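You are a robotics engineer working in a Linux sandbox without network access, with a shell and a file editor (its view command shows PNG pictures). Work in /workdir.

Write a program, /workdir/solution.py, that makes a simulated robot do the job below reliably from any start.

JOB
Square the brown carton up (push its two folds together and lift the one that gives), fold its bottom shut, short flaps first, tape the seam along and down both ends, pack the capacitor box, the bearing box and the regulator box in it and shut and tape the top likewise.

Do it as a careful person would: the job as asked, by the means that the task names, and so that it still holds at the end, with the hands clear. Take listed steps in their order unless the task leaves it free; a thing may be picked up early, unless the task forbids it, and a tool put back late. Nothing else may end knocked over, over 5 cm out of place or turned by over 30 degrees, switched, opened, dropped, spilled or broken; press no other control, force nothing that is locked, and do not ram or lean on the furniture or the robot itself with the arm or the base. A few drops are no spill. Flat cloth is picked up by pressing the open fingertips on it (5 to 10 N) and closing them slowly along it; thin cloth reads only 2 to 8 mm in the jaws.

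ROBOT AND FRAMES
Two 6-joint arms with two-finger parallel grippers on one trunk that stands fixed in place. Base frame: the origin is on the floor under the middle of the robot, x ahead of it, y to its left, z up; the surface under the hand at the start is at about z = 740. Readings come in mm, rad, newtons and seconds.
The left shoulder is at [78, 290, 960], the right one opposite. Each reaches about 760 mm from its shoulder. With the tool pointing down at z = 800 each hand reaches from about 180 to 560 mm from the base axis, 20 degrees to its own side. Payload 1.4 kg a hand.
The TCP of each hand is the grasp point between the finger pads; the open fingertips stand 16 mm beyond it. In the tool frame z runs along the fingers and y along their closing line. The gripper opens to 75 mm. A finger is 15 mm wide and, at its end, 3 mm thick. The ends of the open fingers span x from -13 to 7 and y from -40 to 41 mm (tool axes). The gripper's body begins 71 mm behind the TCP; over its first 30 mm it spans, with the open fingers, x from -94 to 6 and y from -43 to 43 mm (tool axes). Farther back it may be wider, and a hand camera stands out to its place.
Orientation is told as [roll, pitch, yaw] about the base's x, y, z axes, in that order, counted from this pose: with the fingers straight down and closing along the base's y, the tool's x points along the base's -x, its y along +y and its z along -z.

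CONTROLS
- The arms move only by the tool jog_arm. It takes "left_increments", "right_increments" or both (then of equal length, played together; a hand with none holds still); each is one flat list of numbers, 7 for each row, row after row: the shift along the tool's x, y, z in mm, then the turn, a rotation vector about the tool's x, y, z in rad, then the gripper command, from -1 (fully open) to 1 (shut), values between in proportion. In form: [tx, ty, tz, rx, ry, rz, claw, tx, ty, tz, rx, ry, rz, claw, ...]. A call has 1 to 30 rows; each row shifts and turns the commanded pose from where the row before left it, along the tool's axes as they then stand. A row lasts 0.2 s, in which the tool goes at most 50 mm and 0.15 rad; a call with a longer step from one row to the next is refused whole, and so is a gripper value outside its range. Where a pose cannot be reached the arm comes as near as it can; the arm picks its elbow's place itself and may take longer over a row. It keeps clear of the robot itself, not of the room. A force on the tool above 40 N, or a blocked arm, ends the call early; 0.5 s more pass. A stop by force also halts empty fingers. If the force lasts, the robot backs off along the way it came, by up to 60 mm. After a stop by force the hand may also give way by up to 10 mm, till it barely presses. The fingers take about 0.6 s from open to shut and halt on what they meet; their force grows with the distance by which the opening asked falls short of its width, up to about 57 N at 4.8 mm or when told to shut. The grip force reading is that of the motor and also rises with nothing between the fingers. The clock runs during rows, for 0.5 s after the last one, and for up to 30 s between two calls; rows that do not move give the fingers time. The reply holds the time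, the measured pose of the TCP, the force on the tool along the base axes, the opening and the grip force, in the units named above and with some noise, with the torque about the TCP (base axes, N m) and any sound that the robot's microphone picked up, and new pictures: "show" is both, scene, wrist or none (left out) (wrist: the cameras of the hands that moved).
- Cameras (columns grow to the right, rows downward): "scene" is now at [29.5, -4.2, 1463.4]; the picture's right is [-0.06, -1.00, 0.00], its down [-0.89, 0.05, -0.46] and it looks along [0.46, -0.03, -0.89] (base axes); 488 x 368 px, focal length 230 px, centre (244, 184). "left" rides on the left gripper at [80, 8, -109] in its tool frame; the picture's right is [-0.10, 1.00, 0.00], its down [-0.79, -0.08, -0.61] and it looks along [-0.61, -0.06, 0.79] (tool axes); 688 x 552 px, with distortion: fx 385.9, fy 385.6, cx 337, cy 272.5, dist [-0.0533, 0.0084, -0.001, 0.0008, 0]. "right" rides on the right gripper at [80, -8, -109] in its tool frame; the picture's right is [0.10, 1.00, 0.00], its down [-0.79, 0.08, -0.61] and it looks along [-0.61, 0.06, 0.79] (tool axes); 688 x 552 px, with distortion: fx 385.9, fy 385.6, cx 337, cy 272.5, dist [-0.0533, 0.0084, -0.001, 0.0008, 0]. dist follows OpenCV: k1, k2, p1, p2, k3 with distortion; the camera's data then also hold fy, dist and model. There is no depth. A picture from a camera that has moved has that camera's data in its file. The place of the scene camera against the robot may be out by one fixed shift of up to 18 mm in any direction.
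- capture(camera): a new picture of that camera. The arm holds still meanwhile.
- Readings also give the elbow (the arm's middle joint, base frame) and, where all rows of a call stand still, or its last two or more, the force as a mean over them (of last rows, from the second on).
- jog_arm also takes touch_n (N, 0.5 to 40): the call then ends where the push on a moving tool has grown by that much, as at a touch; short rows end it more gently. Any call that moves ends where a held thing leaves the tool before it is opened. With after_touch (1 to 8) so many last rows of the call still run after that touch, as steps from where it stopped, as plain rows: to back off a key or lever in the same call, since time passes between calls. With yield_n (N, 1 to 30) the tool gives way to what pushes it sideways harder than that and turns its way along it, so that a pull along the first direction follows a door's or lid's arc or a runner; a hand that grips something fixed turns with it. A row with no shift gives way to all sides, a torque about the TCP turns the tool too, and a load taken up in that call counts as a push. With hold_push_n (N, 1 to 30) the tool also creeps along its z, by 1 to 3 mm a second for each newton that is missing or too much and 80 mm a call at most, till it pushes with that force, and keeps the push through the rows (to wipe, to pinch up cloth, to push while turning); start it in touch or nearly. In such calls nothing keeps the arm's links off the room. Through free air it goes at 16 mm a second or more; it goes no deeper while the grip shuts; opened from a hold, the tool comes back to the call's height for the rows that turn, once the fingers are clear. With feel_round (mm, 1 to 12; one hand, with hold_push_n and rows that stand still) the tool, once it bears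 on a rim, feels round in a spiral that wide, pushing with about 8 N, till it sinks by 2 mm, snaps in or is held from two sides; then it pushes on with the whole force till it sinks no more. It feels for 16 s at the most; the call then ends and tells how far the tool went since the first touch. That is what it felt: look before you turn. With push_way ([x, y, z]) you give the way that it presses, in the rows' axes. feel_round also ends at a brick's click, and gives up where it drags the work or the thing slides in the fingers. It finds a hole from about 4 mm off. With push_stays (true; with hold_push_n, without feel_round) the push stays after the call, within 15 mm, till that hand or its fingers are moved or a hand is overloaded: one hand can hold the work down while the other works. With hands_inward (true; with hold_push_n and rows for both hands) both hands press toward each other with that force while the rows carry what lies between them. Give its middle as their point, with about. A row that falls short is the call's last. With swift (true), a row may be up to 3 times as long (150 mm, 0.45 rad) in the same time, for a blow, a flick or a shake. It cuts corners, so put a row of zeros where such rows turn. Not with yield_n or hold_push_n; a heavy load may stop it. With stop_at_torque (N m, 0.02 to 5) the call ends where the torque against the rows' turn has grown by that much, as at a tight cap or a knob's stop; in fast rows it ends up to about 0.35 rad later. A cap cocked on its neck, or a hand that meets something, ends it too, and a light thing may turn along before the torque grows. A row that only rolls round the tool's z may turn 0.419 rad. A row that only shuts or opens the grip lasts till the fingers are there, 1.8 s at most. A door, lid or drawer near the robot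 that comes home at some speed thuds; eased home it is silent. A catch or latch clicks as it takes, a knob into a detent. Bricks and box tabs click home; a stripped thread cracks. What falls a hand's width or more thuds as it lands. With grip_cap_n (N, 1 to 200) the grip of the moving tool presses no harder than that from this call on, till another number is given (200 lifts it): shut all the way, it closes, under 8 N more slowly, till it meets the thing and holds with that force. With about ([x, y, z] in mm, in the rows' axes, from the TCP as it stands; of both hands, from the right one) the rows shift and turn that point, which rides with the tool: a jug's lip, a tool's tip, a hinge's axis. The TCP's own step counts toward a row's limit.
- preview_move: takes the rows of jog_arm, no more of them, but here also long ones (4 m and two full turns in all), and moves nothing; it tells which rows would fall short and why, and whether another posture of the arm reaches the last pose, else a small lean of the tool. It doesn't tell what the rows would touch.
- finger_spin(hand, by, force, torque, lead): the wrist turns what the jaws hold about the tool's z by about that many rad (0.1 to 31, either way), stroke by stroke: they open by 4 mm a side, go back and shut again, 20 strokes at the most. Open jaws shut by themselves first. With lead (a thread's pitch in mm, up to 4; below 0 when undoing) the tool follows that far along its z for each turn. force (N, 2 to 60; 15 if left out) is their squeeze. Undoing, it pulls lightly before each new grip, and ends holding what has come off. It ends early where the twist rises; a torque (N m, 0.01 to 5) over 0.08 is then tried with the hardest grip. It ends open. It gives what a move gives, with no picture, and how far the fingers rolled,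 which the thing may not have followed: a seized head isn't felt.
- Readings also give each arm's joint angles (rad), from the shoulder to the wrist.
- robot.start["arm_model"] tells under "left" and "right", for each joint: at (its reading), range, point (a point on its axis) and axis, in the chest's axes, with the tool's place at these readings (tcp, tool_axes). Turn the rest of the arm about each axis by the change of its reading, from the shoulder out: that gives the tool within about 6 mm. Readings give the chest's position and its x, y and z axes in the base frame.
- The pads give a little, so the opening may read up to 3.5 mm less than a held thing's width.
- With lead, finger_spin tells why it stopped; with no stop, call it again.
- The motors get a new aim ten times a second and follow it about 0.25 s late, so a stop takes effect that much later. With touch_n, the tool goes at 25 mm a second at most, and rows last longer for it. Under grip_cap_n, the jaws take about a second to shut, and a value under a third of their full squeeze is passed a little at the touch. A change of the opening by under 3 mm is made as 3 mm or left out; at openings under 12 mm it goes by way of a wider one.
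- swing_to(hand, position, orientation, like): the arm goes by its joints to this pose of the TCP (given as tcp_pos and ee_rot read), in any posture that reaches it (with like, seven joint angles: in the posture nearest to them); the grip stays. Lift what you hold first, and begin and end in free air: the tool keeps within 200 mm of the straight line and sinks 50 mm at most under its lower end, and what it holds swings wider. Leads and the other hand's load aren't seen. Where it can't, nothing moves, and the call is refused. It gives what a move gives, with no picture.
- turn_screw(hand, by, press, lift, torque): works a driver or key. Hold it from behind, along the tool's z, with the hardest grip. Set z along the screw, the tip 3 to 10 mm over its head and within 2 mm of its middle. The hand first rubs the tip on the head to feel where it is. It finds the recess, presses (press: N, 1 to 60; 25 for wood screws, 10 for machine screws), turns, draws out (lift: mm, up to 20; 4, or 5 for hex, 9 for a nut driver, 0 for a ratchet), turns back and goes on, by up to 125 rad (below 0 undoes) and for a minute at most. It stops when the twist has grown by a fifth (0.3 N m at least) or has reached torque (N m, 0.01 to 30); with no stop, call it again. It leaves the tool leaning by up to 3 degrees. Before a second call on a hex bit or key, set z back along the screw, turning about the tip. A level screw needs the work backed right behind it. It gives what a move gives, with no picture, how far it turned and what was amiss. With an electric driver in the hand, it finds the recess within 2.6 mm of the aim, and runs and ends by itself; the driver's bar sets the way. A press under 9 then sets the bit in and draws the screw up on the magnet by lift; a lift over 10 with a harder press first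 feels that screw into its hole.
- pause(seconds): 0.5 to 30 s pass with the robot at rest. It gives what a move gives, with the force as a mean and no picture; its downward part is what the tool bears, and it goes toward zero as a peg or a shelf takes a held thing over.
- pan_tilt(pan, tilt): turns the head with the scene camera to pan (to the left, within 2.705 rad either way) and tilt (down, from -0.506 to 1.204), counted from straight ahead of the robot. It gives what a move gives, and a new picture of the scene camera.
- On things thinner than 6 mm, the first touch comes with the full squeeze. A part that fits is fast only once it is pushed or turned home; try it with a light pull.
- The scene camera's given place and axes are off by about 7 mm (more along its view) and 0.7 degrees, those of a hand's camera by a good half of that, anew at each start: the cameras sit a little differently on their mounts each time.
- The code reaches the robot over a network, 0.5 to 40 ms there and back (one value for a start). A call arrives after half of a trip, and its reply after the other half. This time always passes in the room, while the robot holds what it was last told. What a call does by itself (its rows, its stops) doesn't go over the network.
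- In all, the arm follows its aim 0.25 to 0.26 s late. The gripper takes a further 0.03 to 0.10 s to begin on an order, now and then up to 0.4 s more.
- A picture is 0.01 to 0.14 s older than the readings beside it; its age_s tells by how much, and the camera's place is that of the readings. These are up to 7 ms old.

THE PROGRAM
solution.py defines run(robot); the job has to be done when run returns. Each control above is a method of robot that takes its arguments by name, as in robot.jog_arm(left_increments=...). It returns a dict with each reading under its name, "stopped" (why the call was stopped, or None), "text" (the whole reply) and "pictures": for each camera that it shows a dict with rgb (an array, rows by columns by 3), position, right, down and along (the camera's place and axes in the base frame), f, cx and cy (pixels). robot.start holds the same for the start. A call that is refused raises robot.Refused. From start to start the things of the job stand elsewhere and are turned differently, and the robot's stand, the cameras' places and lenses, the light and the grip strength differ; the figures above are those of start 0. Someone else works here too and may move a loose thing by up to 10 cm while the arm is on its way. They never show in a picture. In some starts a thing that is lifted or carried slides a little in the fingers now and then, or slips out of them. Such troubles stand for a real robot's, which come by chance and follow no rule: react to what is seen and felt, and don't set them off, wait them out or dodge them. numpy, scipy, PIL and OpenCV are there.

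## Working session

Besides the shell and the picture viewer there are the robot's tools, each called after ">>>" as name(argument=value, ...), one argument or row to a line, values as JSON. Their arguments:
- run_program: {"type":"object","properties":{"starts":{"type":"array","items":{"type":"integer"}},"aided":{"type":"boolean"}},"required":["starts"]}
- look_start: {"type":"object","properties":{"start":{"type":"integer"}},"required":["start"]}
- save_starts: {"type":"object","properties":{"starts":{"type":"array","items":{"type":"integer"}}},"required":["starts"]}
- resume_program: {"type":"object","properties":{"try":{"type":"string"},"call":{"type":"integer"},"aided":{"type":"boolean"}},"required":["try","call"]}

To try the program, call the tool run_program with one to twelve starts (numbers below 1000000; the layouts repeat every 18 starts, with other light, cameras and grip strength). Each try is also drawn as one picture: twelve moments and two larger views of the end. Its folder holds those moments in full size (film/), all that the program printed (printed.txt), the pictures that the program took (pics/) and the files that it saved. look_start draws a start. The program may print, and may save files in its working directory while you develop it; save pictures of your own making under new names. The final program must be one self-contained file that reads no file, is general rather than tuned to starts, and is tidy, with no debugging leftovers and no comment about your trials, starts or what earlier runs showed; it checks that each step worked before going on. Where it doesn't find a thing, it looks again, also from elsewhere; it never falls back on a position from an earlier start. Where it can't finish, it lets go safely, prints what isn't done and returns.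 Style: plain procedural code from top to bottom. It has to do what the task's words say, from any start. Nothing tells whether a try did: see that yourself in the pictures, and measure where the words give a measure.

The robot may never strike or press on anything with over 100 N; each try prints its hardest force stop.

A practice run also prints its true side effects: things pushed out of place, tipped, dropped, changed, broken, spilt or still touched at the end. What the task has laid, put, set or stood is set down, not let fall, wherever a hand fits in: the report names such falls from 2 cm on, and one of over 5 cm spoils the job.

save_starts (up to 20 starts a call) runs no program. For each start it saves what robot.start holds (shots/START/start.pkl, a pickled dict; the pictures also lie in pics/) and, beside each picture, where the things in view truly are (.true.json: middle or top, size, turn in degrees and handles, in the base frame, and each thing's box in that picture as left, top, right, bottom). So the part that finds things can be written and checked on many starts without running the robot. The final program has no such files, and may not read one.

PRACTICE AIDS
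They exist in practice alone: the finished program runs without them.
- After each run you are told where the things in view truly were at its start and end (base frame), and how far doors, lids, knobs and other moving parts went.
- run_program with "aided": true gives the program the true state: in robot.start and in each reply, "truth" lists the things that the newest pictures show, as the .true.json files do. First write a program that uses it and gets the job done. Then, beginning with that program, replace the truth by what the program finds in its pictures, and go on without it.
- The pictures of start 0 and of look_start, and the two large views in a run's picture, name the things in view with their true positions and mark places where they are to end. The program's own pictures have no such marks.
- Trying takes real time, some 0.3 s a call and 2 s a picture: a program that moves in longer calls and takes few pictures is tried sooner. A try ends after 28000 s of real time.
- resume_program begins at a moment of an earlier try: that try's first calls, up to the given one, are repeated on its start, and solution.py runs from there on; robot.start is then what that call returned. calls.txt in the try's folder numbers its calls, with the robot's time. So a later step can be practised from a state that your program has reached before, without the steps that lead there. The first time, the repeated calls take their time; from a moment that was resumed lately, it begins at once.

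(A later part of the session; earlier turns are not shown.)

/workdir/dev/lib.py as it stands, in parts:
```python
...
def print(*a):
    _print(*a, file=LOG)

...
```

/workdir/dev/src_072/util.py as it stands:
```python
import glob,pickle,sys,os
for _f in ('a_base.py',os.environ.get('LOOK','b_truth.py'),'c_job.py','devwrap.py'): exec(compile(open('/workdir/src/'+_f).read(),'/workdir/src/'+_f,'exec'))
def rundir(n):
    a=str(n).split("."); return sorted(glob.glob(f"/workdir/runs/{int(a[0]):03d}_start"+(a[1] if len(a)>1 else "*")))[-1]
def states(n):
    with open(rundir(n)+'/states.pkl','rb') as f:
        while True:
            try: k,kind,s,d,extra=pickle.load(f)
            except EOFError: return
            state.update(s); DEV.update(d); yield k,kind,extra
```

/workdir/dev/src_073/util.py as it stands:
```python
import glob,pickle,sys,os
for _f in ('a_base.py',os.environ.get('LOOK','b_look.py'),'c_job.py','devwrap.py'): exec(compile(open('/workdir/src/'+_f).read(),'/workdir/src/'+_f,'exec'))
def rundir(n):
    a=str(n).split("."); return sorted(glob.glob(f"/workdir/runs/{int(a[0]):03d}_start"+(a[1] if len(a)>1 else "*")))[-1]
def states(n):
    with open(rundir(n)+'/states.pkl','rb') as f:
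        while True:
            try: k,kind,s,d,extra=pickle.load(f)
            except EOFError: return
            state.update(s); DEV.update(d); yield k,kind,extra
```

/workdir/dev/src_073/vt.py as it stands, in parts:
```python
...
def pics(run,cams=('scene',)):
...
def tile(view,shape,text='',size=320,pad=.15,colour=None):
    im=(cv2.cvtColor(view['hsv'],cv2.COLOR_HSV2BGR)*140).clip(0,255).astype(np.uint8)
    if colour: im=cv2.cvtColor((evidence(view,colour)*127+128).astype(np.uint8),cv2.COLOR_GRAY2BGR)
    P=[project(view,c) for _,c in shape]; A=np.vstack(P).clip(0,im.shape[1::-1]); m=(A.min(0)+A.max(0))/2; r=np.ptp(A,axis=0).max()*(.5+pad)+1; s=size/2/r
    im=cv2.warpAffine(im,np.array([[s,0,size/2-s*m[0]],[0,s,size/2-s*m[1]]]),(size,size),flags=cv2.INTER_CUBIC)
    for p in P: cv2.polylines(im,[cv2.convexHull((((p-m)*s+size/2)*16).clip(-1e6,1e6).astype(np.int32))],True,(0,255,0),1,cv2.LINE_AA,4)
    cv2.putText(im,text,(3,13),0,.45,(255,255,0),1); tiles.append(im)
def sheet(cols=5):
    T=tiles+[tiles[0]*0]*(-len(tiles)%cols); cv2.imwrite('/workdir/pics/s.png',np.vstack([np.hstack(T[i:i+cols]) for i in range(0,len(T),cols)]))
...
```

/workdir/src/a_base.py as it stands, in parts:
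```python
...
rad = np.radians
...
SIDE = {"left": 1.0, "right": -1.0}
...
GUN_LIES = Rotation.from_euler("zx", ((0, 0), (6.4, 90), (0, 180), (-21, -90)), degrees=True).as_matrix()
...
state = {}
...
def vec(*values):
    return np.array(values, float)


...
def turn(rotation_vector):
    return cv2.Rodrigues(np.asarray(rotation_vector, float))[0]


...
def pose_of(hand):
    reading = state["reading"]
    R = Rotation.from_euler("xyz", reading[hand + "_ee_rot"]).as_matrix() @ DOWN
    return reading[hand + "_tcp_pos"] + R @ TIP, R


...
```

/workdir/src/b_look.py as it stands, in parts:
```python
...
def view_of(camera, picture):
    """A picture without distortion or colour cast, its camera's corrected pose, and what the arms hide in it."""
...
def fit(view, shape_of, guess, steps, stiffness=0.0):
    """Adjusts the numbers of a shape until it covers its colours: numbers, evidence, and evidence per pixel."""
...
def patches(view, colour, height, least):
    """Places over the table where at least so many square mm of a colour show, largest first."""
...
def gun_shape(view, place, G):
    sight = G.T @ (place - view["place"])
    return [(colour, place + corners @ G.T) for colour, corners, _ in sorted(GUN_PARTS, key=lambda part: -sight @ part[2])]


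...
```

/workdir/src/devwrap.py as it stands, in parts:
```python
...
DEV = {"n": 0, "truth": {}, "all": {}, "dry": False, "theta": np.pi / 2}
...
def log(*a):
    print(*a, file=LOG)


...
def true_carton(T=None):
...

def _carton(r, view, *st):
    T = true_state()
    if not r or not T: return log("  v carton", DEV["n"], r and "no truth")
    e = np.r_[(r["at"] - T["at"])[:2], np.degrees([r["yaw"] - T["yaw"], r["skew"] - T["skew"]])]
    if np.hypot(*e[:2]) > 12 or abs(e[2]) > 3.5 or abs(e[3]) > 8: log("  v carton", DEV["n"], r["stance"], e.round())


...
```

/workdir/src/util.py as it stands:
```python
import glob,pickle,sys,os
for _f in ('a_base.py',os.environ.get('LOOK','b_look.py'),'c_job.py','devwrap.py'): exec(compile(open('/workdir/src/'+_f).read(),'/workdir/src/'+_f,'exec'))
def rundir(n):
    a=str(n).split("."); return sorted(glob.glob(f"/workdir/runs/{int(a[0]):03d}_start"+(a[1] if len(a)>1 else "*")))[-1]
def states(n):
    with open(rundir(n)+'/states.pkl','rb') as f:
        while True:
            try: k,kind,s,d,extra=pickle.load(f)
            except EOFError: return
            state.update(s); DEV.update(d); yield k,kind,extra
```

```bash
cd /workdir/src; ../l 075 | grep -v ' roll ' | cut -c1-170
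```

```text
#### 075_start38
 0 == find the things t=0 real=0 | w=2 [474 -276 746] yaw -88
 13 == clear the work place t=14 real=11 | w=2 [474 -276 747] yaw -88
 19 held bearing box [0 1 0]
 28 held capacitor box [3 -1 0]
 37 held regulator box [0 -1 1]
 43 == square the carton up t=61 real=43 | w=2 [474 -276 746] yaw -88
 60 == stand the carton bottom up t=100 real=76 | w=76 [412 -99 817] yaw -89
 67 tipped | w=69 bb=6 tb=2 [362 -128 868] yaw -87
 71 == fold the short flaps of the bottom t=122 real=93 | w=69 [361 -128 866] yaw -87
 80 offset right [-1 -6 -7] [-4 7 4] 0.95 [366 -60]
 96 folded right 185 | w=79 bf=-4 br=166 [370 -42 867] yaw -90
 v carton 107 inverted [4 4 6 -4]
 109 offset left [2 -6 0] [-3 -2 -5] 0.94 [373 -24]
 122 folded left 176 | w=92 bf=-6 bl=172 br=97 [376 -19 867] yaw -88
 126 == take the tape gun for the bottom t=195 real=175 | w=87 bl=97 [377 -25 867] yaw -87
 141 gun held [13 2 -0]
 143 == fold the far long flap of the bottom t=225 real=201 | w=87 bl=97 br=97 [377 -25 866] yaw -87
 151 rolled [2.1 0.5 -1.2] | w=90 bb=82 bl=90 br=97 tf=2 [416 -196 866] yaw -82
 154 == fold the near long flap of the bottom t=251 real=234 | w=87 bb=46 bl=90 br=97 [416 -198 866] yaw -82
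 162 rolled [-1.8 0.2 -1.6] | w=88 bb=46 bf=82 bl=90 br=97 tf=4 [404 -267 866] yaw -53
 165 == tape the bottom t=275 real=263 | w=87 bb=46 bf=43 bl=90 br=97 tf=2 [406 -267 866] yaw -53
 169 offset left [4 2 5] [3 2 -7] 0.84 [406 -267]
 174 pressed [-2.2 -0.1 -2 ] | w=87 bb=88 bf=90 bl=90 br=97 [407 -266 866] yaw -53
 (log failed) carton_in TypeError("_carton() got an unexpected keyword argument 'flaps'")
 176 sighted 0.45 | w=87 bb=88 bf=90 bl=90 br=97 [407 -266 866] yaw -53 roller [177 24 9] lean -3 true [175 21 16]
 ## 210 ['heard: snap, rip']
 ## 248 ['heard: snap']
 256 tape [1 1 -0 1 1 24 32 33 33 31 37 3 4] [324 -156]
 256 !! the tape does not run from end to end | w=87 bb=90 bf=90 br=97 [324 -156 867] yaw -63
 285 gun held [13 1 -0]
 290 offset left [5 0 10] [5 2 -4] 0.93 [399 -264]
 295 pressed [-15.1 -1.7 -1.1] | w=87 bb=90 bf=90 bl=90 [399 -265 866] yaw -54
 (log failed) carton_in TypeError("_carton() got an unexpected keyword argument 'flaps'")
 297 sighted 0.48 | w=87 bb=90 bf=90 bl=90 [399 -265 866] yaw -54 roller [181 25 19] lean -2 true [180 20 26]
 ## 303 ['heard: rip, rip']
 ## 328 ['heard: snap']
 337 tape [31 31 31 31 32 31 31 30 30 29 46 27 23] [400 -265]
 337 == lay the tape gun down after the bottom t=506 real=540 | w=87 bb=90 bf=90 bl=90 [400 -265 866] yaw -53
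 344 == slide the carton back after the bottom t=522 real=553 | w=87 bb=90 bf=90 bl=90 [400 -265 866] yaw -53
 351 == lay the carton on its side t=536 real=564 | w=87 bl=90 [433 -77 866] yaw -88
 355 squeezed | w=87 bb=90 bf=90 bl=90 [434 -77 867] yaw -87
 356 half | w=87 bb=90 bf=90 bl=90 [431 -79 891] yaw -87 tilt [2 -58 -31]
 357 turned | w=87 bb=90 bf=90 bl=90 [473 -76 818] yaw -86
 360 == stand the carton upright t=556 real=578 | w=87 [474 -74 818] yaw -87
 367 tipped | w=87 tf=6 [358 -19 792] yaw -69
 371 == pack the capacitor box t=578 real=594 | w=87 [358 -19 793] yaw -69
 378 held capacitor box [0 -5 0]
 384 down [1.8 -0.1 8.1] | w=87 br=95 [358 -19 792] yaw -69 cap [-9 -19 -16] 1/18
 391 spread | w=87 br=94 [358 -19 792] yaw -69 cap [-13 -28 -45] 14/4
 395 == pack the bearing box t=610 real=617 | w=87 [358 -18 792] yaw -69 cap [-13 -28 -45] 14/3
 402 held bearing box [-1 -5 0]
 408 down [0.6 -2.7 0.9] | w=87 br=94 [358 -19 792] yaw -69 cap [-13 -28 -45] 14/3 bea [-1 -31 15] -0/1
 415 spread | w=87 br=94 [361 -19 792] yaw -69 cap [-14 -28 -54] 4/3 bea [-3 -34 50] -2/0
 419 == pack the regulator box t=641 real=639 | w=87 [361 -18 792] yaw -69 cap [-14 -28 -54] 4/3 bea [-2 -34 50] -2/0
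 426 held regulator box [0 -5 1]
 432 down [-0.2 -2.1 3.2] | w=87 br=94 [361 -19 792] yaw -69 cap [-14 -28 -54] 4/3 reg [-2 -21 0] 0/3
 437 == fold the short flaps of the top t=665 real=663 | w=87 [361 -18 792] yaw -69 cap [-14 -28 -54] 4/3 reg [-1 -24 -1] 0/3 bea [-2 -35 50] -2/0
 446 offset right [-3 -11 -3] [-5 5 2] 0.93 [375 -30]
 460 folded right 175 | w=87 br=94 tb=-4 tr=172 [375 -29 792] yaw -89 cap [-14 -28 -54] 4/3 reg [-0 -24 -1] -0/3 bea [-3 -34 49] -2/0
 473 offset left [-1 -8 2] [-3 1 -1] 0.92 [370 -16]
 487 folded left 184 | w=87 br=94 tb=-5 tl=172 tr=95 [370 -16 792] yaw -87 cap [-11 -28 -54] 4/3 reg [-5 -24 -3] 4/3
 491 == take the tape gun for the top t=738 real=780 | w=87 tl=93 [369 -16 792] yaw -87
 497 gun held [14 1 -1]
 ## 498 ['stopped in row 26 (right hand): the held thing left the tool; the commanded pose is now the measured one']
 498 !! what was held slipped out of the fingers | w=87 tl=93 [369 -16 792] yaw -87
 v gun 507 unseen
 v gun 509 unseen
 v gun 513 f386 [27 113 -20 -44] [0 0 -1] [537.0, -438.0, 789.0] 162.0 90
 513 !! the tape gun was moved | w=87 tl=93 tr=95 [369 -16 792] yaw -87
 v gun 523 unseen
 v gun 525 unseen
 v gun 529 f386 [-11 57 1 -18] [0.4 -0.9 0 ] [537.0, -438.0, 789.0] 162.0 90
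 529 !! the tape gun was moved | w=87 tl=93 tr=95 [369 -16 792] yaw -87
require:297 < gun_offset:634 < lead_gun:1031 < shift_gun:1054 < bring_gun:1074 < take_gun:1126 < attempt:1428 RuntimeError('the tape gun was moved')
 529 failed | w=87 tl=93 tr=95 [369 -16 792] yaw -87
#### 075_start40
 0 == find the things t=0 real=0 | w=2 [440 -250 746] yaw -90
 13 == clear the work place t=14 real=11 | w=2 [440 -250 747] yaw -90
 19 held regulator box [4 -1 1]
 28 held bearing box [3 6 0]
 37 held capacitor box [0 1 0]
 43 == square the carton up t=60 real=43 | w=2 [440 -250 746] yaw -90
 60 == stand the carton bottom up t=98 real=76 | w=74 [437 -91 816] yaw -89
 67 tipped | w=72 bb=5 [365 -118 868] yaw -88
 71 == fold the short flaps of the bottom t=121 real=93 | w=72 [364 -119 866] yaw -88
 80 offset right [-4 8 4] [2 -1 2] 0.92 [355 -53]
 95 folded right 152 | w=85 bf=4 br=148 [359 -25 866] yaw -92
 108 offset left [4 -5 -5] [3 -5 -1] 0.95 [366 -17]
 121 folded left 178 | w=92 bl=172 br=84 [366 -10 866] yaw -90
 134 offset right [-1 5 1] [2 -0 -1] 0.96 [359 -15]
 148 folded right 170 | w=87 bf=4 bl=90 br=172 [359 -16 866] yaw -89
 152 == take the tape gun for the bottom t=232 real=222 | w=87 bl=90 [359 -16 866] yaw -89
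 167 gun held [2 -8 0]
 169 == fold the far long flap of the bottom t=264 real=248 | w=87 bl=90 br=98 [359 -16 866] yaw -89
 177 rolled [-1.2 -0.2 1.4] | w=87 bb=84 bl=90 br=98 tb=9 [429 -185 868] yaw -85 tilt [0 -88 -2]
 180 == fold the near long flap of the bottom t=290 real=282 | w=87 bb=44 bl=90 br=98 tb=2 [420 -189 866] yaw -85
 188 rolled [0.3 1.3 0.1] | w=87 bb=44 bf=84 bl=90 br=98 [410 -257 866] yaw -57
 191 == tape the bottom t=315 real=314 | w=87 bb=44 bf=47 bl=90 br=98 [413 -255 866] yaw -56
 195 offset left [1 0 10] [-2 -3 -1] 0.91 [413 -255]
 200 pressed [-0.4 -3.5 10.9] | w=87 bb=90 bf=86 bl=91 br=98 [413 -255 867] yaw -56
 (log failed) carton_in TypeError("_carton() got an unexpected keyword argument 'flaps'")
 202 sighted 0.6 | w=87 bb=90 bf=86 bl=91 br=98 [412 -255 867] yaw -56 roller [176 -23 16] lean -6 true [170 -14 12]
 ## 209 ['heard: rip, rip']
 ## 236 ['heard: snap']
 243 tape [30 32 30 31 32 31 33 32 31 31 33 29 26] [419 -256]
 243 == lay the tape gun down after the bottom t=386 real=414 | w=87 bb=90 bf=90 bl=91 br=98 [419 -256 867] yaw -53
 250 == slide the carton back after the bottom t=402 real=432 | w=87 bb=90 bf=90 bl=91 br=98 [419 -256 867] yaw -53
 257 == lay the carton on its side t=416 real=442 | w=87 bl=91 [438 -68 866] yaw -86
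 261 squeezed | w=87 bb=90 bf=90 bl=91 br=98 [433 -73 867] yaw -82
 262 half | w=87 bb=90 bf=90 bl=91 br=96 [444 -63 819] yaw -100
 263 turned | w=87 bb=90 bf=90 bl=91 br=96 [444 -63 819] yaw -100
 266 == stand the carton upright t=437 real=455 | w=87 bl=90 [446 -33 818] yaw -100
 273 tipped | w=87 br=95 tf=5 [362 -13 794] yaw -70
 277 == pack the capacitor box t=459 real=471 | w=87 [362 -14 793] yaw -70
 285 held capacitor box [-1 3 0]
 ## 287 ['stopped in row 5 (left hand): the held thing left the tool; the commanded pose is now the measured one']
 288 !! what was held slipped out of the fingers | w=87 br=95 [362 -14 792] yaw -70
 303 held capacitor box [3 4 1]
 309 down [1.7 -2.8 4.2] | w=87 br=94 [350 -16 792] yaw -65 cap [-4 -24 -27] -1/88
 316 spread | w=87 br=94 [355 -12 792] yaw -67 cap [-3 -28 -53] 3/90
 320 == pack the bearing box t=516 real=510 | w=87 [355 -12 792] yaw -67 cap [-3 -28 -52] 3/90
 327 held bearing box [0 3 0]
 334 down [1.8 -3.4 8.7] | w=87 br=94 [355 -12 792] yaw -67 cap [-3 -28 -52] 3/90 bea [-10 -29 16] 5/10
 341 spread | w=87 br=94 [358 -9 792] yaw -68 cap [-3 -28 -55] 2/90 bea [-7 -34 47] -4/0
 345 == pack the regulator box t=550 real=536 | w=87 [358 -9 792] yaw -68 cap [-3 -28 -55] 2/90 bea [-7 -34 47] -4/0
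 351 held regulator box [0 1 1]
 357 down [0.7 -3.1 24.1] | w=87 br=94 [358 -9 792] yaw -68 cap [-3 -28 -55] 2/90 reg [-13 1 4] 4/2
 ## 359 ['stopped in row 4 (left hand): the held thing left the tool; the commanded pose is now the measured one']
 363 == fold the short flaps of the top t=575 real=556 | w=87 [357 -9 792] yaw -68 cap [-4 -28 -57] 0/90 reg [-18 -23 -8] -9/4 bea [-6 -35 54] 1/0
 372 offset right [0 5 3] [2 0 -1] 0.85 [351 -7]
 379 folded right 16 | w=87 br=94 tb=7 tr=2 [352 -2 793] yaw -88 cap [-6 -29 -54] 1/90 reg [-17 -24 -6] -8/4 bea [-7 -35 55] 1/0
 392 offset left [2 -5 -3] [4 -4 0] 0.96 [350 -2]
 408 folded left 129 | w=87 br=94 tl=128 [354 -6 792] yaw -89 cap [-4 -29 -54] 0/90 reg [-18 -23 -7] -8/0
 v carton 415 upright [-2 -14 1 -3]
 v carton 419 upright [-2 -12 0 -1]
 421 offset right [1 7 -1] [4 0 -1] 0.85 [354 -7]
 428 folded right 16 | w=87 br=94 tb=6 tl=84 tr=2 [355 -5 792] yaw -89 cap [-6 -29 -52] 0/90 reg [-16 -24 -5] -7/4
 441 offset left [2 -5 -3] [4 -5 0] 0.95 [353 -3]
 456 folded left 130 | w=87 br=94 tl=128 [353 -3 792] yaw -88 cap [-5 -29 -52] -1/90 reg [-16 -23 -6] -7/0
 v carton 463 upright [-2 -13 0 -2]
 v carton 467 upright [-2 -14 1 -2]
 469 offset right [-1 8 -1] [4 0 -0] 0.85 [356 -7]
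 477 folded right 17 | w=87 br=94 tb=6 tl=86 tr=2 [357 -3 792] yaw -89 cap [-5 -29 -52] -1/90 reg [-15 -24 -5] -6/3
 490 offset left [1 -6 -2] [4 -4 1] 0.95 [353 -3]
 503 folded left 178 | w=87 br=94 tl=172 [352 -3 792] yaw -88 cap [-4 -29 -51] -0/90 reg [-15 -24 -5] -6/3
 507 !! a short flap does not stay folded | w=87 tl=95 [352 -3 792] yaw -88 cap [-3 -29 -51] -0/90 reg [-11 -24 -4] -4/3
 v carton 518 upright [-2 -13 0 -3]
 v carton 522 upright [-2 -12 1 -1]
 524 offset right [0 7 -0] [4 0 -1] 0.86 [354 -5]
 531 folded right 15 | w=87 br=94 tb=6 tl=95 tr=2 [354 -4 792] yaw -89 cap [-6 -29 -49] -1/90 reg [-11 -24 -5] -3/3
 v carton 538 upright [-2 -13 0 -2]
 v carton 542 upright [-2 -12 1 -1]
 544 offset right [0 8 -0] [4 0 -1] 0.85 [355 -6]
 551 folded right 15 | w=87 br=94 tb=6 tl=95 tr=2 [355 -5 792] yaw -89 cap [-6 -29 -49] -1/90 reg [-11 -24 -5] -3/3
 v carton 558 upright [-2 -14 1 -3]
 v carton 562 upright [-2 -12 1 -2]
 564 offset right [0 8 -0] [4 0 -0] 0.86 [356 -8]
 571 folded right 15 | w=87 br=94 tb=6 tl=94 tr=2 [357 -5 792] yaw -89 cap [-6 -29 -50] -1/90 reg [-11 -24 -5] -3/3
 575 !! a short flap does not stay folded | w=87 tl=94 [357 -5 792] yaw -89 cap [-6 -29 -49] -1/90 reg [-11 -24 -5] -3/3
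 v carton 586 upright [-2 -14 1 -3]
 v carton 590 upright [-2 -12 1 -2]
 592 offset right [0 8 -1] [4 0 -1] 0.86 [356 -6]
 599 folded right 14 | w=87 br=94 tb=6 tl=94 tr=2 [356 -3 792] yaw -89 cap [-6 -29 -51] -1/90 reg [-10 -24 -6] -4/3
 v carton 606 upright [-2 -14 1 -3]
 v carton 610 upright [-2 -12 0 -1]
 612 offset right [1 8 -0] [4 0 -1] 0.86 [355 -6]
 619 folded right 15 | w=87 br=94 tb=6 tl=94 tr=2 [357 -4 792] yaw -89 cap [-6 -29 -51] -1/90 reg [-11 -24 -6] -4/3
 v carton 626 upright [-2 -13 1 -3]
 v carton 630 upright [-2 -13 1 -2]
 632 offset right [0 8 -0] [4 0 -1] 0.86 [356 -6]
 639 folded right 15 | w=87 br=94 tb=6 tl=94 tr=2 [357 -3 792] yaw -89 cap [-6 -29 -51] 0/90 reg [-10 -24 -6] -4/3
 643 !! a short flap does not stay folded | w=87 tl=94 [357 -3 792] yaw -89 cap [-6 -29 -51] 0/90 reg [-10 -24 -6] -4/3
require:297 < fold_short_flaps:987 < attempt:1428 RuntimeError('a short flap does not stay folded')
 643 failed | w=87 tl=94 [357 -3 792] yaw -89 cap [-6 -29 -51] 0/90 reg [-10 -24 -6] -4/3
```

```bash
cd /workdir/src; sed -i 's/def _carton(r, view, \*st):/def _carton(r, view, *st, **k):/' devwrap.py; ../l 075.38 | grep ' roll ' | head -42 | sed 's/heard: //g; s/roll //; s/roller/r/; s/true/t/; s/lean //'
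```

```text
 177 [155 -55 -10 0 0] [-0 -2 -3] [407 -266] r [155 10 -50] -10 t [156 5 -44]
 178 [120 -55 -10 -5 0] [-0 -4 -5] rip [407 -266] r [121 9 -52] -10 t [127 3 -48]
 179 [121 -24 -10 -5 0] [-0 -2 -2] rip [394 -250] r [122 4 -26] -13 t [126 -2 -22]
 180 [105 23 -2 -0 0] [-0 -3 -4] [394 -250] r [119 9 27] -3 t [119 7 34]
 181 [71 11 -1 -1 6] [-0 5 -4] rip [394 -250] r [119 -5 -3] 2 t [120 -6 4]
 182 [71 11 -1 -1 6] [-0 11 -4] rip [394 -250] r [119 -1 -3] 3 t [121 -4 5]
 183 [71 11 -1 -1 6] [-0 14 -4] rip [395 -249] r [119 1 -3] 3 t [121 -2 5]
 184 [36 11 0 -1 10] [-0 14 -4] [395 -249] r [120 6 -5] 8 t [121 5 5]
 188 [0 -28 4 -1 5] [-0 18 -4] [337 -175] r [129 12 -47] 5 t [127 13 -40]
 189 [-30 -28 9 -1 5] [-0 21 -4] rip [336 -175] r [130 12 -42] 15 t [126 14 -34]
 190 [-30 -28 9 -1 5] [-0 25 -4] rip [336 -175] r [130 12 -42] 15 t [128 13 -34]
 191 [-30 -28 9 -1 5] [-0 27 -4] rip [336 -175] r [130 14 -43] 15 t [128 15 -35]
 192 [-52 -28 14 -0 5] [-0 31 -4] [334 -169] r [130 15 -38] 22 t [128 17 -30]
 193 [-52 -28 14 -0 5] [-0 34 -4] [334 -169] r [130 16 -38] 22 t [127 16 -30]
 194 [-52 -28 14 -0 5] [-0 35 -4] [334 -169] r [130 16 -38] 22 t [126 18 -30]
 195 [-58 -28 28 0 5] [-0 35 -4] rip [333 -168] r [133 10 -23] 38 t [127 11 -18]
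 196 [-58 -28 28 0 5] [-0 35 -4] rip [333 -168] r [133 10 -23] 38 t [127 11 -18]
 197 [-58 -28 28 0 5] [-0 35 -4] rip [333 -168] r [133 10 -23] 38 t [127 11 -18]
 198 [-63 -28 41 0 5] [-0 35 -4] [327 -161] r [133 8 -13] 51 t [127 8 -10]
 199 [-63 -28 41 0 5] [-0 35 -4] [327 -161] r [133 8 -13] 51 t [127 8 -10]
 200 [-63 -28 41 0 5] [-0 35 -4] [328 -161] r [133 8 -13] 51 t [127 8 -10]
 201 [-68 -28 54 0 5] [-0 35 -4] [323 -157] r [131 7 -4] 65 t [126 6 -3]
 202 [-68 -28 54 0 5] [-0 35 -4] [323 -157] r [131 7 -4] 65 t [126 7 -3]
 203 [-68 -28 54 0 5] [-0 35 -4] [323 -157] r [131 7 -4] 65 t [126 7 -3]
 204 [-78 -5 54 0 4] [-0 26 -4] rip [323 -156] r [81 38 12] 59 t [72 38 13]
 205 [-78 -5 54 0 4] [-0 14 -4] rip [323 -156] r [74 39 13] 57 t [63 39 13]
 206 [-78 -5 54 0 4] [-0 4 -4] rip [323 -156] r [65 36 13] 56 t [54 36 13]
 207 [-86 -5 54 0 4] [-0 -1 -4] [323 -156] r [56 27 14] 56 t [45 27 14]
 208 [-86 -5 54 0 4] [-0 -4 -4] [323 -156] r [55 24 15] 55 t [42 24 13]
 209 [-94 -5 54 0 4] [-0 -3 -4] [323 -156] r [53 17 15] 56 t [39 16 13]
 210 [-102 -5 54 0 4] [-0 0 -4] snap, rip [323 -156] r [48 14 15] 57 t [36 12 13]
 211 [-110 -5 54 0 4] [-0 5 -4] [323 -156] r [45 11 16] 58 t [34 10 14]
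 212 [-110 -5 54 0 4] [-0 9 -4] [323 -156] r [45 12 15] 58 t [32 12 13]
 213 [-110 -5 54 0 4] [-0 12 -4] [323 -156] r [46 14 15] 58 t [32 13 13]
 214 [-118 -5 54 0 4] [-0 14 -4] [323 -156] r [43 14 16] 59 t [32 14 14]
 215 [-126 -5 54 0 4] [-0 14 -4] [323 -156] r [34 16 16] 59 t [22 15 13]
 216 [-134 -5 54 0 4] [-0 13 -4] rip [323 -156] r [26 16 17] 59 t [14 16 13]
 217 [-142 -5 54 0 4] [-0 12 -4] [323 -156] r [18 14 17] 59 t [6 13 13]
 218 [-120 -31 60 0 0] [-16 12 -35] [324 -156] r [38 16 16] 67 t [26 15 12]
 219 [-120 -31 60 0 0] [-35 26 -35] rip [324 -156] r [48 -2 12] 76 t [44 -4 14]
 220 [-120 -31 60 0 0] [-35 35 -35] rip [324 -156] r [40 -2 12] 78 t [35 -3 11]
 221 [-115 -31 60 3 0] [-35 35 -35] [324 -156] r [49 -1 13] 78 t [43 -1 11]
```

```bash
cd /workdir/src; cat > rl <<'E'
#!/bin/bash
../l $1 | grep ' roll ' | awk -v a=${2:-0} -v b=${3:-9999} '$1>=a && $1<=b' | sed 's/heard: //g; s/roll //; s/roller/r/; s/true/t/; s/lean //'
E
chmod +x rl; ./rl 075.38 297 | sed -E 's/ r \[[^]]*\]//'; echo; ./rl 075.40| sed -E 's/ r \[[^]]*\]//'; ./fl 75.40 371-380 right
```

```text
 298 [155 -55 -10 0 0] [-2 -2 -10] [399 -265] -9 t [155 9 -33]
 299 [155 -55 -10 0 0] [0 -1 -10] [399 -265] -10 t [151 4 -47]
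 300 [120 -55 -10 -5 0] [0 -2 -8] rip [399 -264] -10 t [126 3 -53]
 301 [123 -25 -10 -5 0] [0 -1 -6] rip [399 -264] -10 t [126 2 -21]
 302 [107 22 -2 -0 0] [0 -2 -6] [399 -264] -3 t [98 8 31]
 303 [73 10 -1 -1 6] [0 1 -6] rip, rip [399 -264] -2 t [62 2 12]
 304 [38 10 0 -1 10] [0 4 -6] rip [399 -264] -1 t [32 3 12]
 308 [0 5 4 -1 5] [0 1 -6] rip [399 -264] 3 t [-15 10 12]
 309 [-30 5 9 -1 5] [0 0 -6] rip [399 -264] 8 t [-48 9 12]
 310 [-52 5 14 -0 5] [0 -1 -6] rip [399 -264] 14 t [-65 10 12]
 311 [-58 5 28 0 5] [0 -3 -6] [399 -264] 28 t [-73 11 12]
 312 [-63 5 41 0 5] [0 -5 -6] rip [399 -264] 40 t [-83 11 13]
 313 [-68 5 54 0 5] [0 -6 -6] [399 -264] 53 t [-87 10 13]
 314 [-78 18 54 0 4] [0 -2 -6] [399 -264] 54 t [-94 1 12]
 315 [-78 18 54 0 4] [0 2 -6] [399 -264] 54 t [-93 -0 13]
 316 [-78 18 54 0 4] [0 4 -6] [399 -264] 54 t [-93 3 13]
 317 [-86 18 54 0 4] [0 6 -6] rip [399 -264] 55 t [-95 5 13]
 318 [-94 18 54 0 4] [0 5 -6] [399 -264] 55 t [-105 8 13]
 319 [-102 18 54 0 4] [0 -1 -6] [399 -264] 51 t [-129 14 0]
 320 [-102 18 54 0 4] [0 -5 -6] [399 -264] 51 t [-137 13 -8]
 321 [-102 18 54 0 4] [0 -4 -6] [399 -264] 51 t [-139 6 -12]
 322 [-120 -8 60 0 0] [3 -2 -5] [399 -264] 58 t [-142 2 -21]
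 323 [-115 -8 60 3 0] [3 5 -8] [399 -264] 61 t [-126 -3 -18]
 324 [-115 -8 60 3 0] [3 6 -11] [399 -264] 61 t [-125 4 -16]
 325 [-112 -14 60 6 0] [3 7 -13] rip [400 -264] 60 t [-125 7 -26]
 326 [-112 -28 60 6 0] [3 7 -13] rip [400 -264] 61 t [-124 7 -43]
 327 [-112 -42 60 6 0] [3 6 -12] [400 -264] 60 t [-124 8 -57]
 328 [-104 -49 44 5 0] [3 2 -8] snap [401 -265] 44 t [-125 15 -61]
 329 [-104 -49 44 5 0] [3 -1 -7] snap [401 -265] 44 t [-125 13 -58]
 330 [-139 50 25 0 0] [2 -5 -7] [401 -265] 24 t [-163 16 53]
 331 [-139 50 25 0 0] [2 -8 -7] [401 -265] 25 t [-164 11 52]

 203 [155 -55 -10 0 0] [-2 -0 -1] [413 -255] -10 t [161 4 -57]
 204 [120 -55 -10 -5 0] [-2 -0 -3] [413 -255] -10 t [125 5 -54]
 205 [117 -21 -10 -5 0] [-2 -0 1] rip [413 -255] -10 t [125 3 -30]
 206 [117 -21 -10 -5 0] [-2 0 2] rip [413 -255] -10 t [125 3 -26]
 207 [101 26 -2 -0 0] [-2 -3 -3] rip [413 -255] -3 t [103 8 30]
 208 [101 26 -2 -0 0] [-2 -4 -4] rip [413 -255] -3 t [97 6 22]
 209 [67 14 -1 -1 6] [-2 -3 -4] rip, rip [413 -255] -2 t [66 4 12]
 210 [32 14 0 -1 10] [-2 -1 -4] rip [413 -255] -0 t [37 2 12]
 214 [0 17 4 -1 5] [-2 -2 -4] rip [412 -255] 3 t [-2 3 12]
 215 [-30 17 9 -1 5] [-2 -2 -4] rip [412 -255] 7 t [-34 1 12]
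 216 [-52 17 14 -0 5] [-2 -2 -4] rip [412 -255] 13 t [-47 3 12]
 217 [-58 17 28 0 5] [-2 -3 -4] [412 -255] 27 t [-52 2 13]
 218 [-63 17 41 0 5] [-2 -2 -4] [412 -255] 40 t [-56 -1 13]
 219 [-68 17 54 0 5] [-2 -3 -4] rip [412 -255] 52 t [-60 0 13]
 220 [-78 13 54 0 4] [-2 -2 -4] [412 -255] 53 t [-66 -0 14]
 221 [-86 13 54 0 4] [-2 -0 -4] [412 -255] 54 t [-72 -2 12]
 222 [-94 13 54 0 4] [-2 1 -4] rip [412 -255] 55 t [-78 -1 12]
 223 [-102 13 54 0 4] [-2 2 -4] [412 -255] 55 t [-86 -2 12]
 224 [-110 13 54 0 4] [-2 2 -4] [412 -255] 55 t [-92 1 13]
 225 [-118 13 54 0 4] [-2 1 -4] rip [412 -255] 54 t [-103 1 13]
 226 [-126 13 54 0 4] [-2 0 -4] [412 -255] 54 t [-114 3 12]
 227 [-134 13 54 0 4] [-2 -1 -4] [412 -255] 51 t [-133 3 -5]
 228 [-149 -13 60 0 0] [3 -3 -4] [412 -255] 58 t [-140 3 -11]
 229 [-149 -13 60 0 0] [4 -2 -3] [412 -255] 59 t [-137 0 -15]
 230 [-144 -13 60 3 0] [4 1 -5] [412 -256] 61 t [-127 -2 -10]
 231 [-141 -19 60 6 0] [4 4 -9] rip [419 -256] 61 t [-126 -1 -13]
 232 [-141 -33 60 6 0] [4 4 -10] rip [419 -256] 61 t [-125 3 -30]
 233 [-141 -47 60 6 0] [4 4 -11] rip [419 -256] 61 t [-125 6 -44]
 234 [-132 -51 44 5 0] [4 -2 -8] [419 -256] 44 t [-125 14 -55]
 235 [-132 -51 44 5 0] [4 -5 -6] [419 -256] 43 t [-125 8 -55]
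 236 [-132 -53 36 5 0] [4 -7 -9] snap [419 -256] 36 t [-127 10 -53]
 237 [-167 50 25 0 0] [3 -8 -7] [419 -256] 24 t [-158 6 44]
371 in/across/up [-73. -12.  53.] r 90 a -54 F [ 3. -1.  0.] hold [-39. -69.] w 93 yaw -88 tb=7 bl=90 bb=90 br=94 bf=90
373 in/across/up [-27. -13.  57.] r 63 a -25 F [ 4. -1. -0.] hold [-39. -69.] w 93 yaw -88 tb=7 bl=90 bb=90 br=94 bf=90
374 in/across/up [ -4. -13.  57.] r 57 a -4 F [-1. -1. -0.] hold [-38. -69.] w 93 yaw -88 tr=2 tb=7 br=94 bl=90 bb=90 bf=90
375 in/across/up [ -3. -13.  50.] r 50 a -3 F [ 2. -6.  0.] hold [-39. -69.] w 93 yaw -88 tr=2 tb=7 br=94 bl=90 bb=90 bf=90
376 in/across/up [ -2. -13.  52.] r 52 a -2 F [ -1. -10.  -1.] hold [-38. -70.] w 93 yaw -88 tr=2 tb=7 br=94 bl=90 bb=90 bf=90
377 in/across/up [ -1. -12.  51.] r 51 a -1 F [ -1. -11.   1.] hold [-37. -70.] w 93 yaw -88 tr=2 tb=7 br=94 bl=90 bb=90 bf=90
378 in/across/up [ -1. -12.  51.] r 51 a -2 F [ -1. -13.   0.] hold [-36. -70.] w 93 yaw -88 tr=2 tb=7 br=94 bl=90 bb=90 bf=90
379 in/across/up [ -1. -10.  51.] r 51 a -1 F [ -0. -15.   1.] hold [-36. -70.] w 93 yaw -88 tr=2 tb=7 br=94 bl=90 bb=90 bf=90
380 in/across/up [-61. -16.  80.] r 101 a -37 F [-1.  1. -1.] hold [-37. -70.] w 93 yaw -88 tb=7 bl=90 bb=90 bf=90 br=94
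```

```bash
cd /workdir/src; ./rel 75.38 353-358; ./rel 75.40 259-264; cat > /tmp/a.py <<'E'
exec(open('/workdir/src/vt.py').read())
for k,c,p in pics('75.38',('scene','right')):
    if k in (507,509,511,513,527,529):
        view=view_of(c,p); G=turn(rad(162)*Z)@GUN_LIES[1]; tile(view,gun_shape(view,vec(537,-438,789),G),str(k),size=400,pad=.4)
print(DEV['truth']['red tape gun'])
sheet(3)
E
python3 /tmp/a.py
```

```text
353 l [391.  65. 862.] rel [-143.    4.  -36.] F [0. 0. 3.] r [ 401. -214.  861.] rel [136.   5. -38.] F [-0. -1.  1.] [433. -77. 866.] w=87
355 l [386.  38. 861.] rel [-118.    5.  -42.] F [-1. 11.  1.] r [ 398. -187.  863.] rel [108.   4. -40.] F [  1. -10.  -1.] [434. -77. 867.] w=87
356 l [400.  41. 940.] rel [-120.  -32.  -50.] F [-3. 10. -0.] r [ 404. -184.  945.] rel [106. -26. -54.] F [-2. -8.  0.] [431. -79. 891.] w=87
357 l [418.  42. 883.] rel [-121.   48.  -65.] F [-1. 11. -0.] r [ 432. -183.  893.] rel [104.  48. -74.] F [-5. -8.  2.] [473. -76. 818.] w=87
358 l [419.  70. 858.] rel [-147.   46.  -39.] F [-0. -1. -0.] r [ 432. -214.  863.] rel [137.  50. -45.] F [-2.  1.  0.] [474. -74. 818.] w=87
259 l [388.  58. 863.] rel [-130.    4.  -41.] F [0. 1. 2.] r [ 411. -220.  861.] rel [149.   5. -37.] F [-0. -0.  2.] [437. -69. 867.] w=87
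261 l [386.  30. 866.] rel [-109.    0.  -33.] F [-2.  9.  0.] r [ 405. -190.  863.] rel [111.   5. -44.] F [ 2. -9. -1.] [433. -73. 867.] w=87
262 l [387.   6. 969.] rel [ -58.   67. -150.] F [-4.  0. -1.] r [ 393. -163.  955.] rel [ 107.   33. -137.] F [-4.  2. -2.] [444. -63. 819.] w=87
263 l [413.   8. 905.] rel [-64.  42. -87.] F [-3.  0.  1.] r [ 430. -156.  907.] rel [ 94.  -2. -89.] F [-7.  1.  0.] [444. -63. 819.] w=87
264 l [416.  53. 891.] rel [-83.  45. -71.] F [-2. -1.  6.] r [ 438. -217.  861.] rel [171. -23.   4.] F [-2.  1. -0.] [445. -47. 836.] w=87
{'name': 'red tape gun', 'centre': [537.0, -438.0, 789.0], 'size': [307.0, 125.0, 58.0], 'yaw': 162.0, 'tilt': 90, 'foot_top_z': [676.0, 903.0], 'handles': [[626.0, -467.0, 772.0]]}
```

View /workdir/pics/s.png

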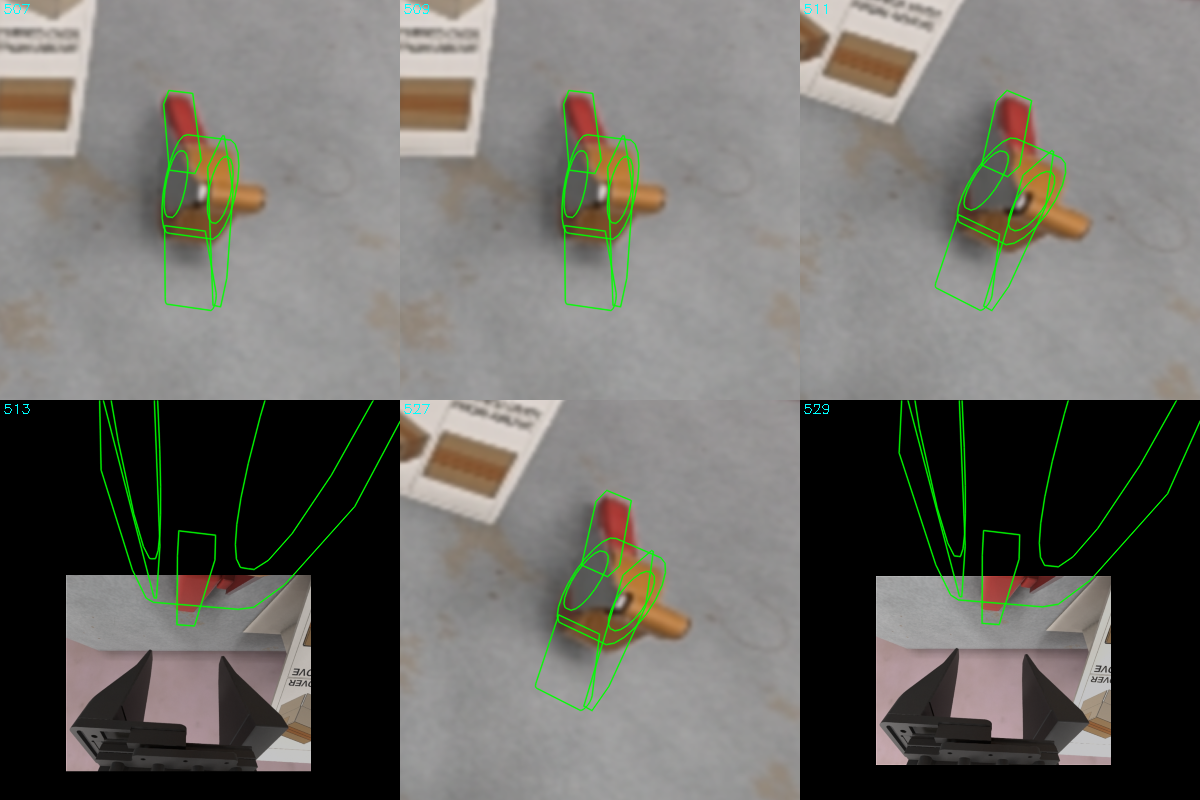

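```bash
cd /workdir/src; cat > /tmp/a.py <<'E'
exec(open('/workdir/src/vt.py').read())
for k,c,p in pics('75.38',('scene',)):
    if k in (507,511):
        view=view_of(c,p); print(patches(view,'red',775,900),patches(view,'red',775,300), patches(view,'tape',790,1500))
        print(fit(view,partial(resting_gun_shape,view,GUN_LIES[3]),vec(537,-438,rad(162)),(8,8,.1)))
E
python3 /tmp/a.py
cat > /tmp/x.py <<'E'
def rel(tag):
    if DEV['dry']: return
    c,C,th=true_carton()
    log(tag,'t=%.1f'%state['reading']['time'],*[x for h in SIDE for x in (h[0],(C.T@(pose_of(h)[0]-c)).round(),np.round(state['reading'][h+'_ft_force']))],c.round(),np.degrees(np.arcsin(C[2].clip(-1, 1))).round())
_move=move
def move(paths,**k):
    if sys._getframe(1).f_code.co_name=='lay_on_side' and k.get('step') in(20,12):
        for i in range(len(paths['left'])): _move({h:[p[i]] for h,p in paths.items()},**k); rel(i)
    else: return _move(paths,**k)
E
EXTRA=/tmp/x.py NODRY=1 ./mk 1 075.40 257
```

```text
[array([ 627.1, -460.8,  775. ])] [array([ 627.1, -460.8,  775. ])] [array([ 501.9, -445.2,  790. ])]
(array([ 535.7, -427.8,    2.8]), 606.1242065429688, 0.34914988856161794)
[array([ 623.6, -464.8,  775. ])] [array([ 623.6, -464.8,  775. ])] [array([ 498.3, -453. ,  790. ]), array([ 663.7, -283.4,  790. ])]
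(array([ 532.1, -431.1,    2.8]), 1127.3866577148438, 0.4326119177723882)
```

>>> resume_program(
  try="075_start40",
  call=257,
  aided=true,
)

```text
start 40: the program ran to its end; ended at 441 s after 16 calls; force stops 0; side effects: none; picture: runs/076_start40/film.png
truly, at the start (base frame, mm): brown carton middle [440.0, -175.0, 742.0], turned -90.0 degrees; capacitor box middle [302.0, -25.0, 758.0], turned -4.0 degrees; brown carton inside top [395.0, -175.0, 818.0], turned -90.0 degrees; bearing box middle [430.0, 42.0, 754.0], turned 141.0 degrees; regulator box middle [361.0, 126.0, 762.0], turned -96.0 degrees; brown carton front bottom flap middle [351.0, -175.0, 742.0], turned to 0.0 degrees (shut 90.0, open 0.0); brown carton left bottom flap middle [355.0, -140.0, 748.0], turned to 0.0 degrees (shut 90.0, open 0.0); brown carton back bottom flap middle [351.0, -325.0, 751.0], turned to 0.0 degrees (shut 90.0, open 0.0); brown carton left wall middle [440.0, -140.0, 748.0], turned to 2.0 degrees (shut 90.0, open 0.0); brown carton back wall middle [440.0, -325.0, 751.0], turned to 178.0 degrees (shut 90.0, open 0.0); brown carton left top flap middle [525.0, -140.0, 748.0], turned to 0.0 degrees (shut 90.0, open 0.0); brown carton front top flap middle [529.0, -175.0, 742.0], turned to 0.0 degrees (shut 90.0, open 0.0); brown carton back top flap middle [529.0, -325.0, 751.0], turned to 0.0 degrees (shut 90.0, open 0.0)
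truly, at the end (base frame, mm): brown carton middle [443.0, -71.0, 895.0], turned -86.0 degrees; capacitor box middle [483.0, 282.0, 758.0], turned 4.0 degrees; bearing box middle [396.0, 338.0, 754.0], turned -177.0 degrees; regulator box middle [311.0, 275.0, 762.0], turned 2.0 degrees; red tape gun middle [377.0, -534.0, 769.0], turned 32.0 degrees; brown carton left top flap middle [351.0, 31.0, 818.0], turned to 0.0 degrees (shut 90.0, open 0.0); brown carton right top flap middle [365.0, -192.0, 819.0], turned to 0.0 degrees (shut 90.0, open 0.0); brown carton left wall middle [435.0, 37.0, 818.0], turned to 87.4 degrees (shut 90.0, open 0.0)
truly, parts that move: brown carton front bottom flap turns from 90 (shut) to 0 (open) degrees: 0 at the start, -1.4 to 90.3 on the way, 90.3 at the end; brown carton left bottom flap turns from 90 (shut) to 0 (open) degrees: 0 at the start, 0 to 172 on the way, 90.5 at the end; brown carton back bottom flap turns from 90 (shut) to 0 (open) degrees: 0 at the start, -5.7 to 90.4 on the way, 90.4 at the end; brown carton left wall turns from 90 (shut) to 0 (open) degrees: 2 at the start, 2 to 135 on the way, 87.4 at the end; brown carton back wall turns from 90 (shut) to 0 (open) degrees: 178 at the start, 45 to 178 on the way, 92.6 at the end; brown carton left top flap turns from 90 (shut) to 0 (open) degrees: 0 at the start, 0 to 0 on the way, 0 at the end; brown carton front top flap turns from 90 (shut) to 0 (open) degrees: 0 at the start, -0.7 to 1.3 on the way, 0.4 at the end; brown carton back top flap turns from 90 (shut) to 0 (open) degrees: 0 at the start, -0.1 to 9.7 on the way, 0.1 at the end
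```

```bash
cd /workdir/src; ../l
```

```text
#### 076_start40
 257 == lay the carton on its side t=416 real=0 | w=87 bl=91 [438 -68 866] yaw -86
 261 squeezed | w=87 bb=90 bf=90 bl=91 br=98 [433 -73 867] yaw -82
0 t=425.7 l [-108 -8 -34] [-1 10 -3] r [111 5 -46] [2 -7 -3] [432 -72 881] [2 -80 -10]
1 t=426.8 l [-109 5 -52] [-1 8 -1] r [111 11 -52] [-1 -10 -2] [415 -77 869] [-1 -15 -75]
2 t=428.0 l [-108 12 -56] [-2 8 -3] r [110 14 -58] [-3 -8 -0] [408 -78 878] [-0 1 -89]
3 t=429.1 l [-108 8 -56] [-3 9 -1] r [110 14 -60] [-3 -7 -2] [414 -76 887] [-3 -1 -87]
 265 half | w=87 bb=90 bf=90 bl=91 br=96 [414 -76 887] yaw -86 tilt [-3 -1 -87]
0 t=430.3 l [-107 11 -53] [-6 9 -0] r [110 15 -61] [-4 -8 -1] [423 -74 881] [-4 -1 -86]
1 t=431.4 l [-106 14 -50] [-5 9 -0] r [109 15 -62] [-5 -8 -2] [431 -73 860] [-5 1 -85]
2 t=432.7 l [-106 17 -49] [-6 8 1] r [109 15 -62] [-5 -7 -1] [444 -71 835] [-6 -1 -84]
 268 turned | w=87 bb=90 bf=90 bl=91 br=96 [444 -71 835] yaw -87 tilt [-6 -1 -84]
0 t=434.1 l [-105 15 -26] [-2 6 2] r [111 15 -41] [-2 -5 0] [443 -72 827] [-5 -0 -85]
1 t=435.2 l [-112 17 -39] [-1 0 -0] r [115 14 -38] [1 -0 -1] [443 -75 818] [0 0 -90]
2 t=436.4 l [-142 19 -38] [-2 -0 -1] r [142 13 -43] [-5 1 1] [443 -75 818] [0 0 -90]
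 273 == stand the carton upright t=440 real=22 | w=87 [443 -75 818] yaw -86
```

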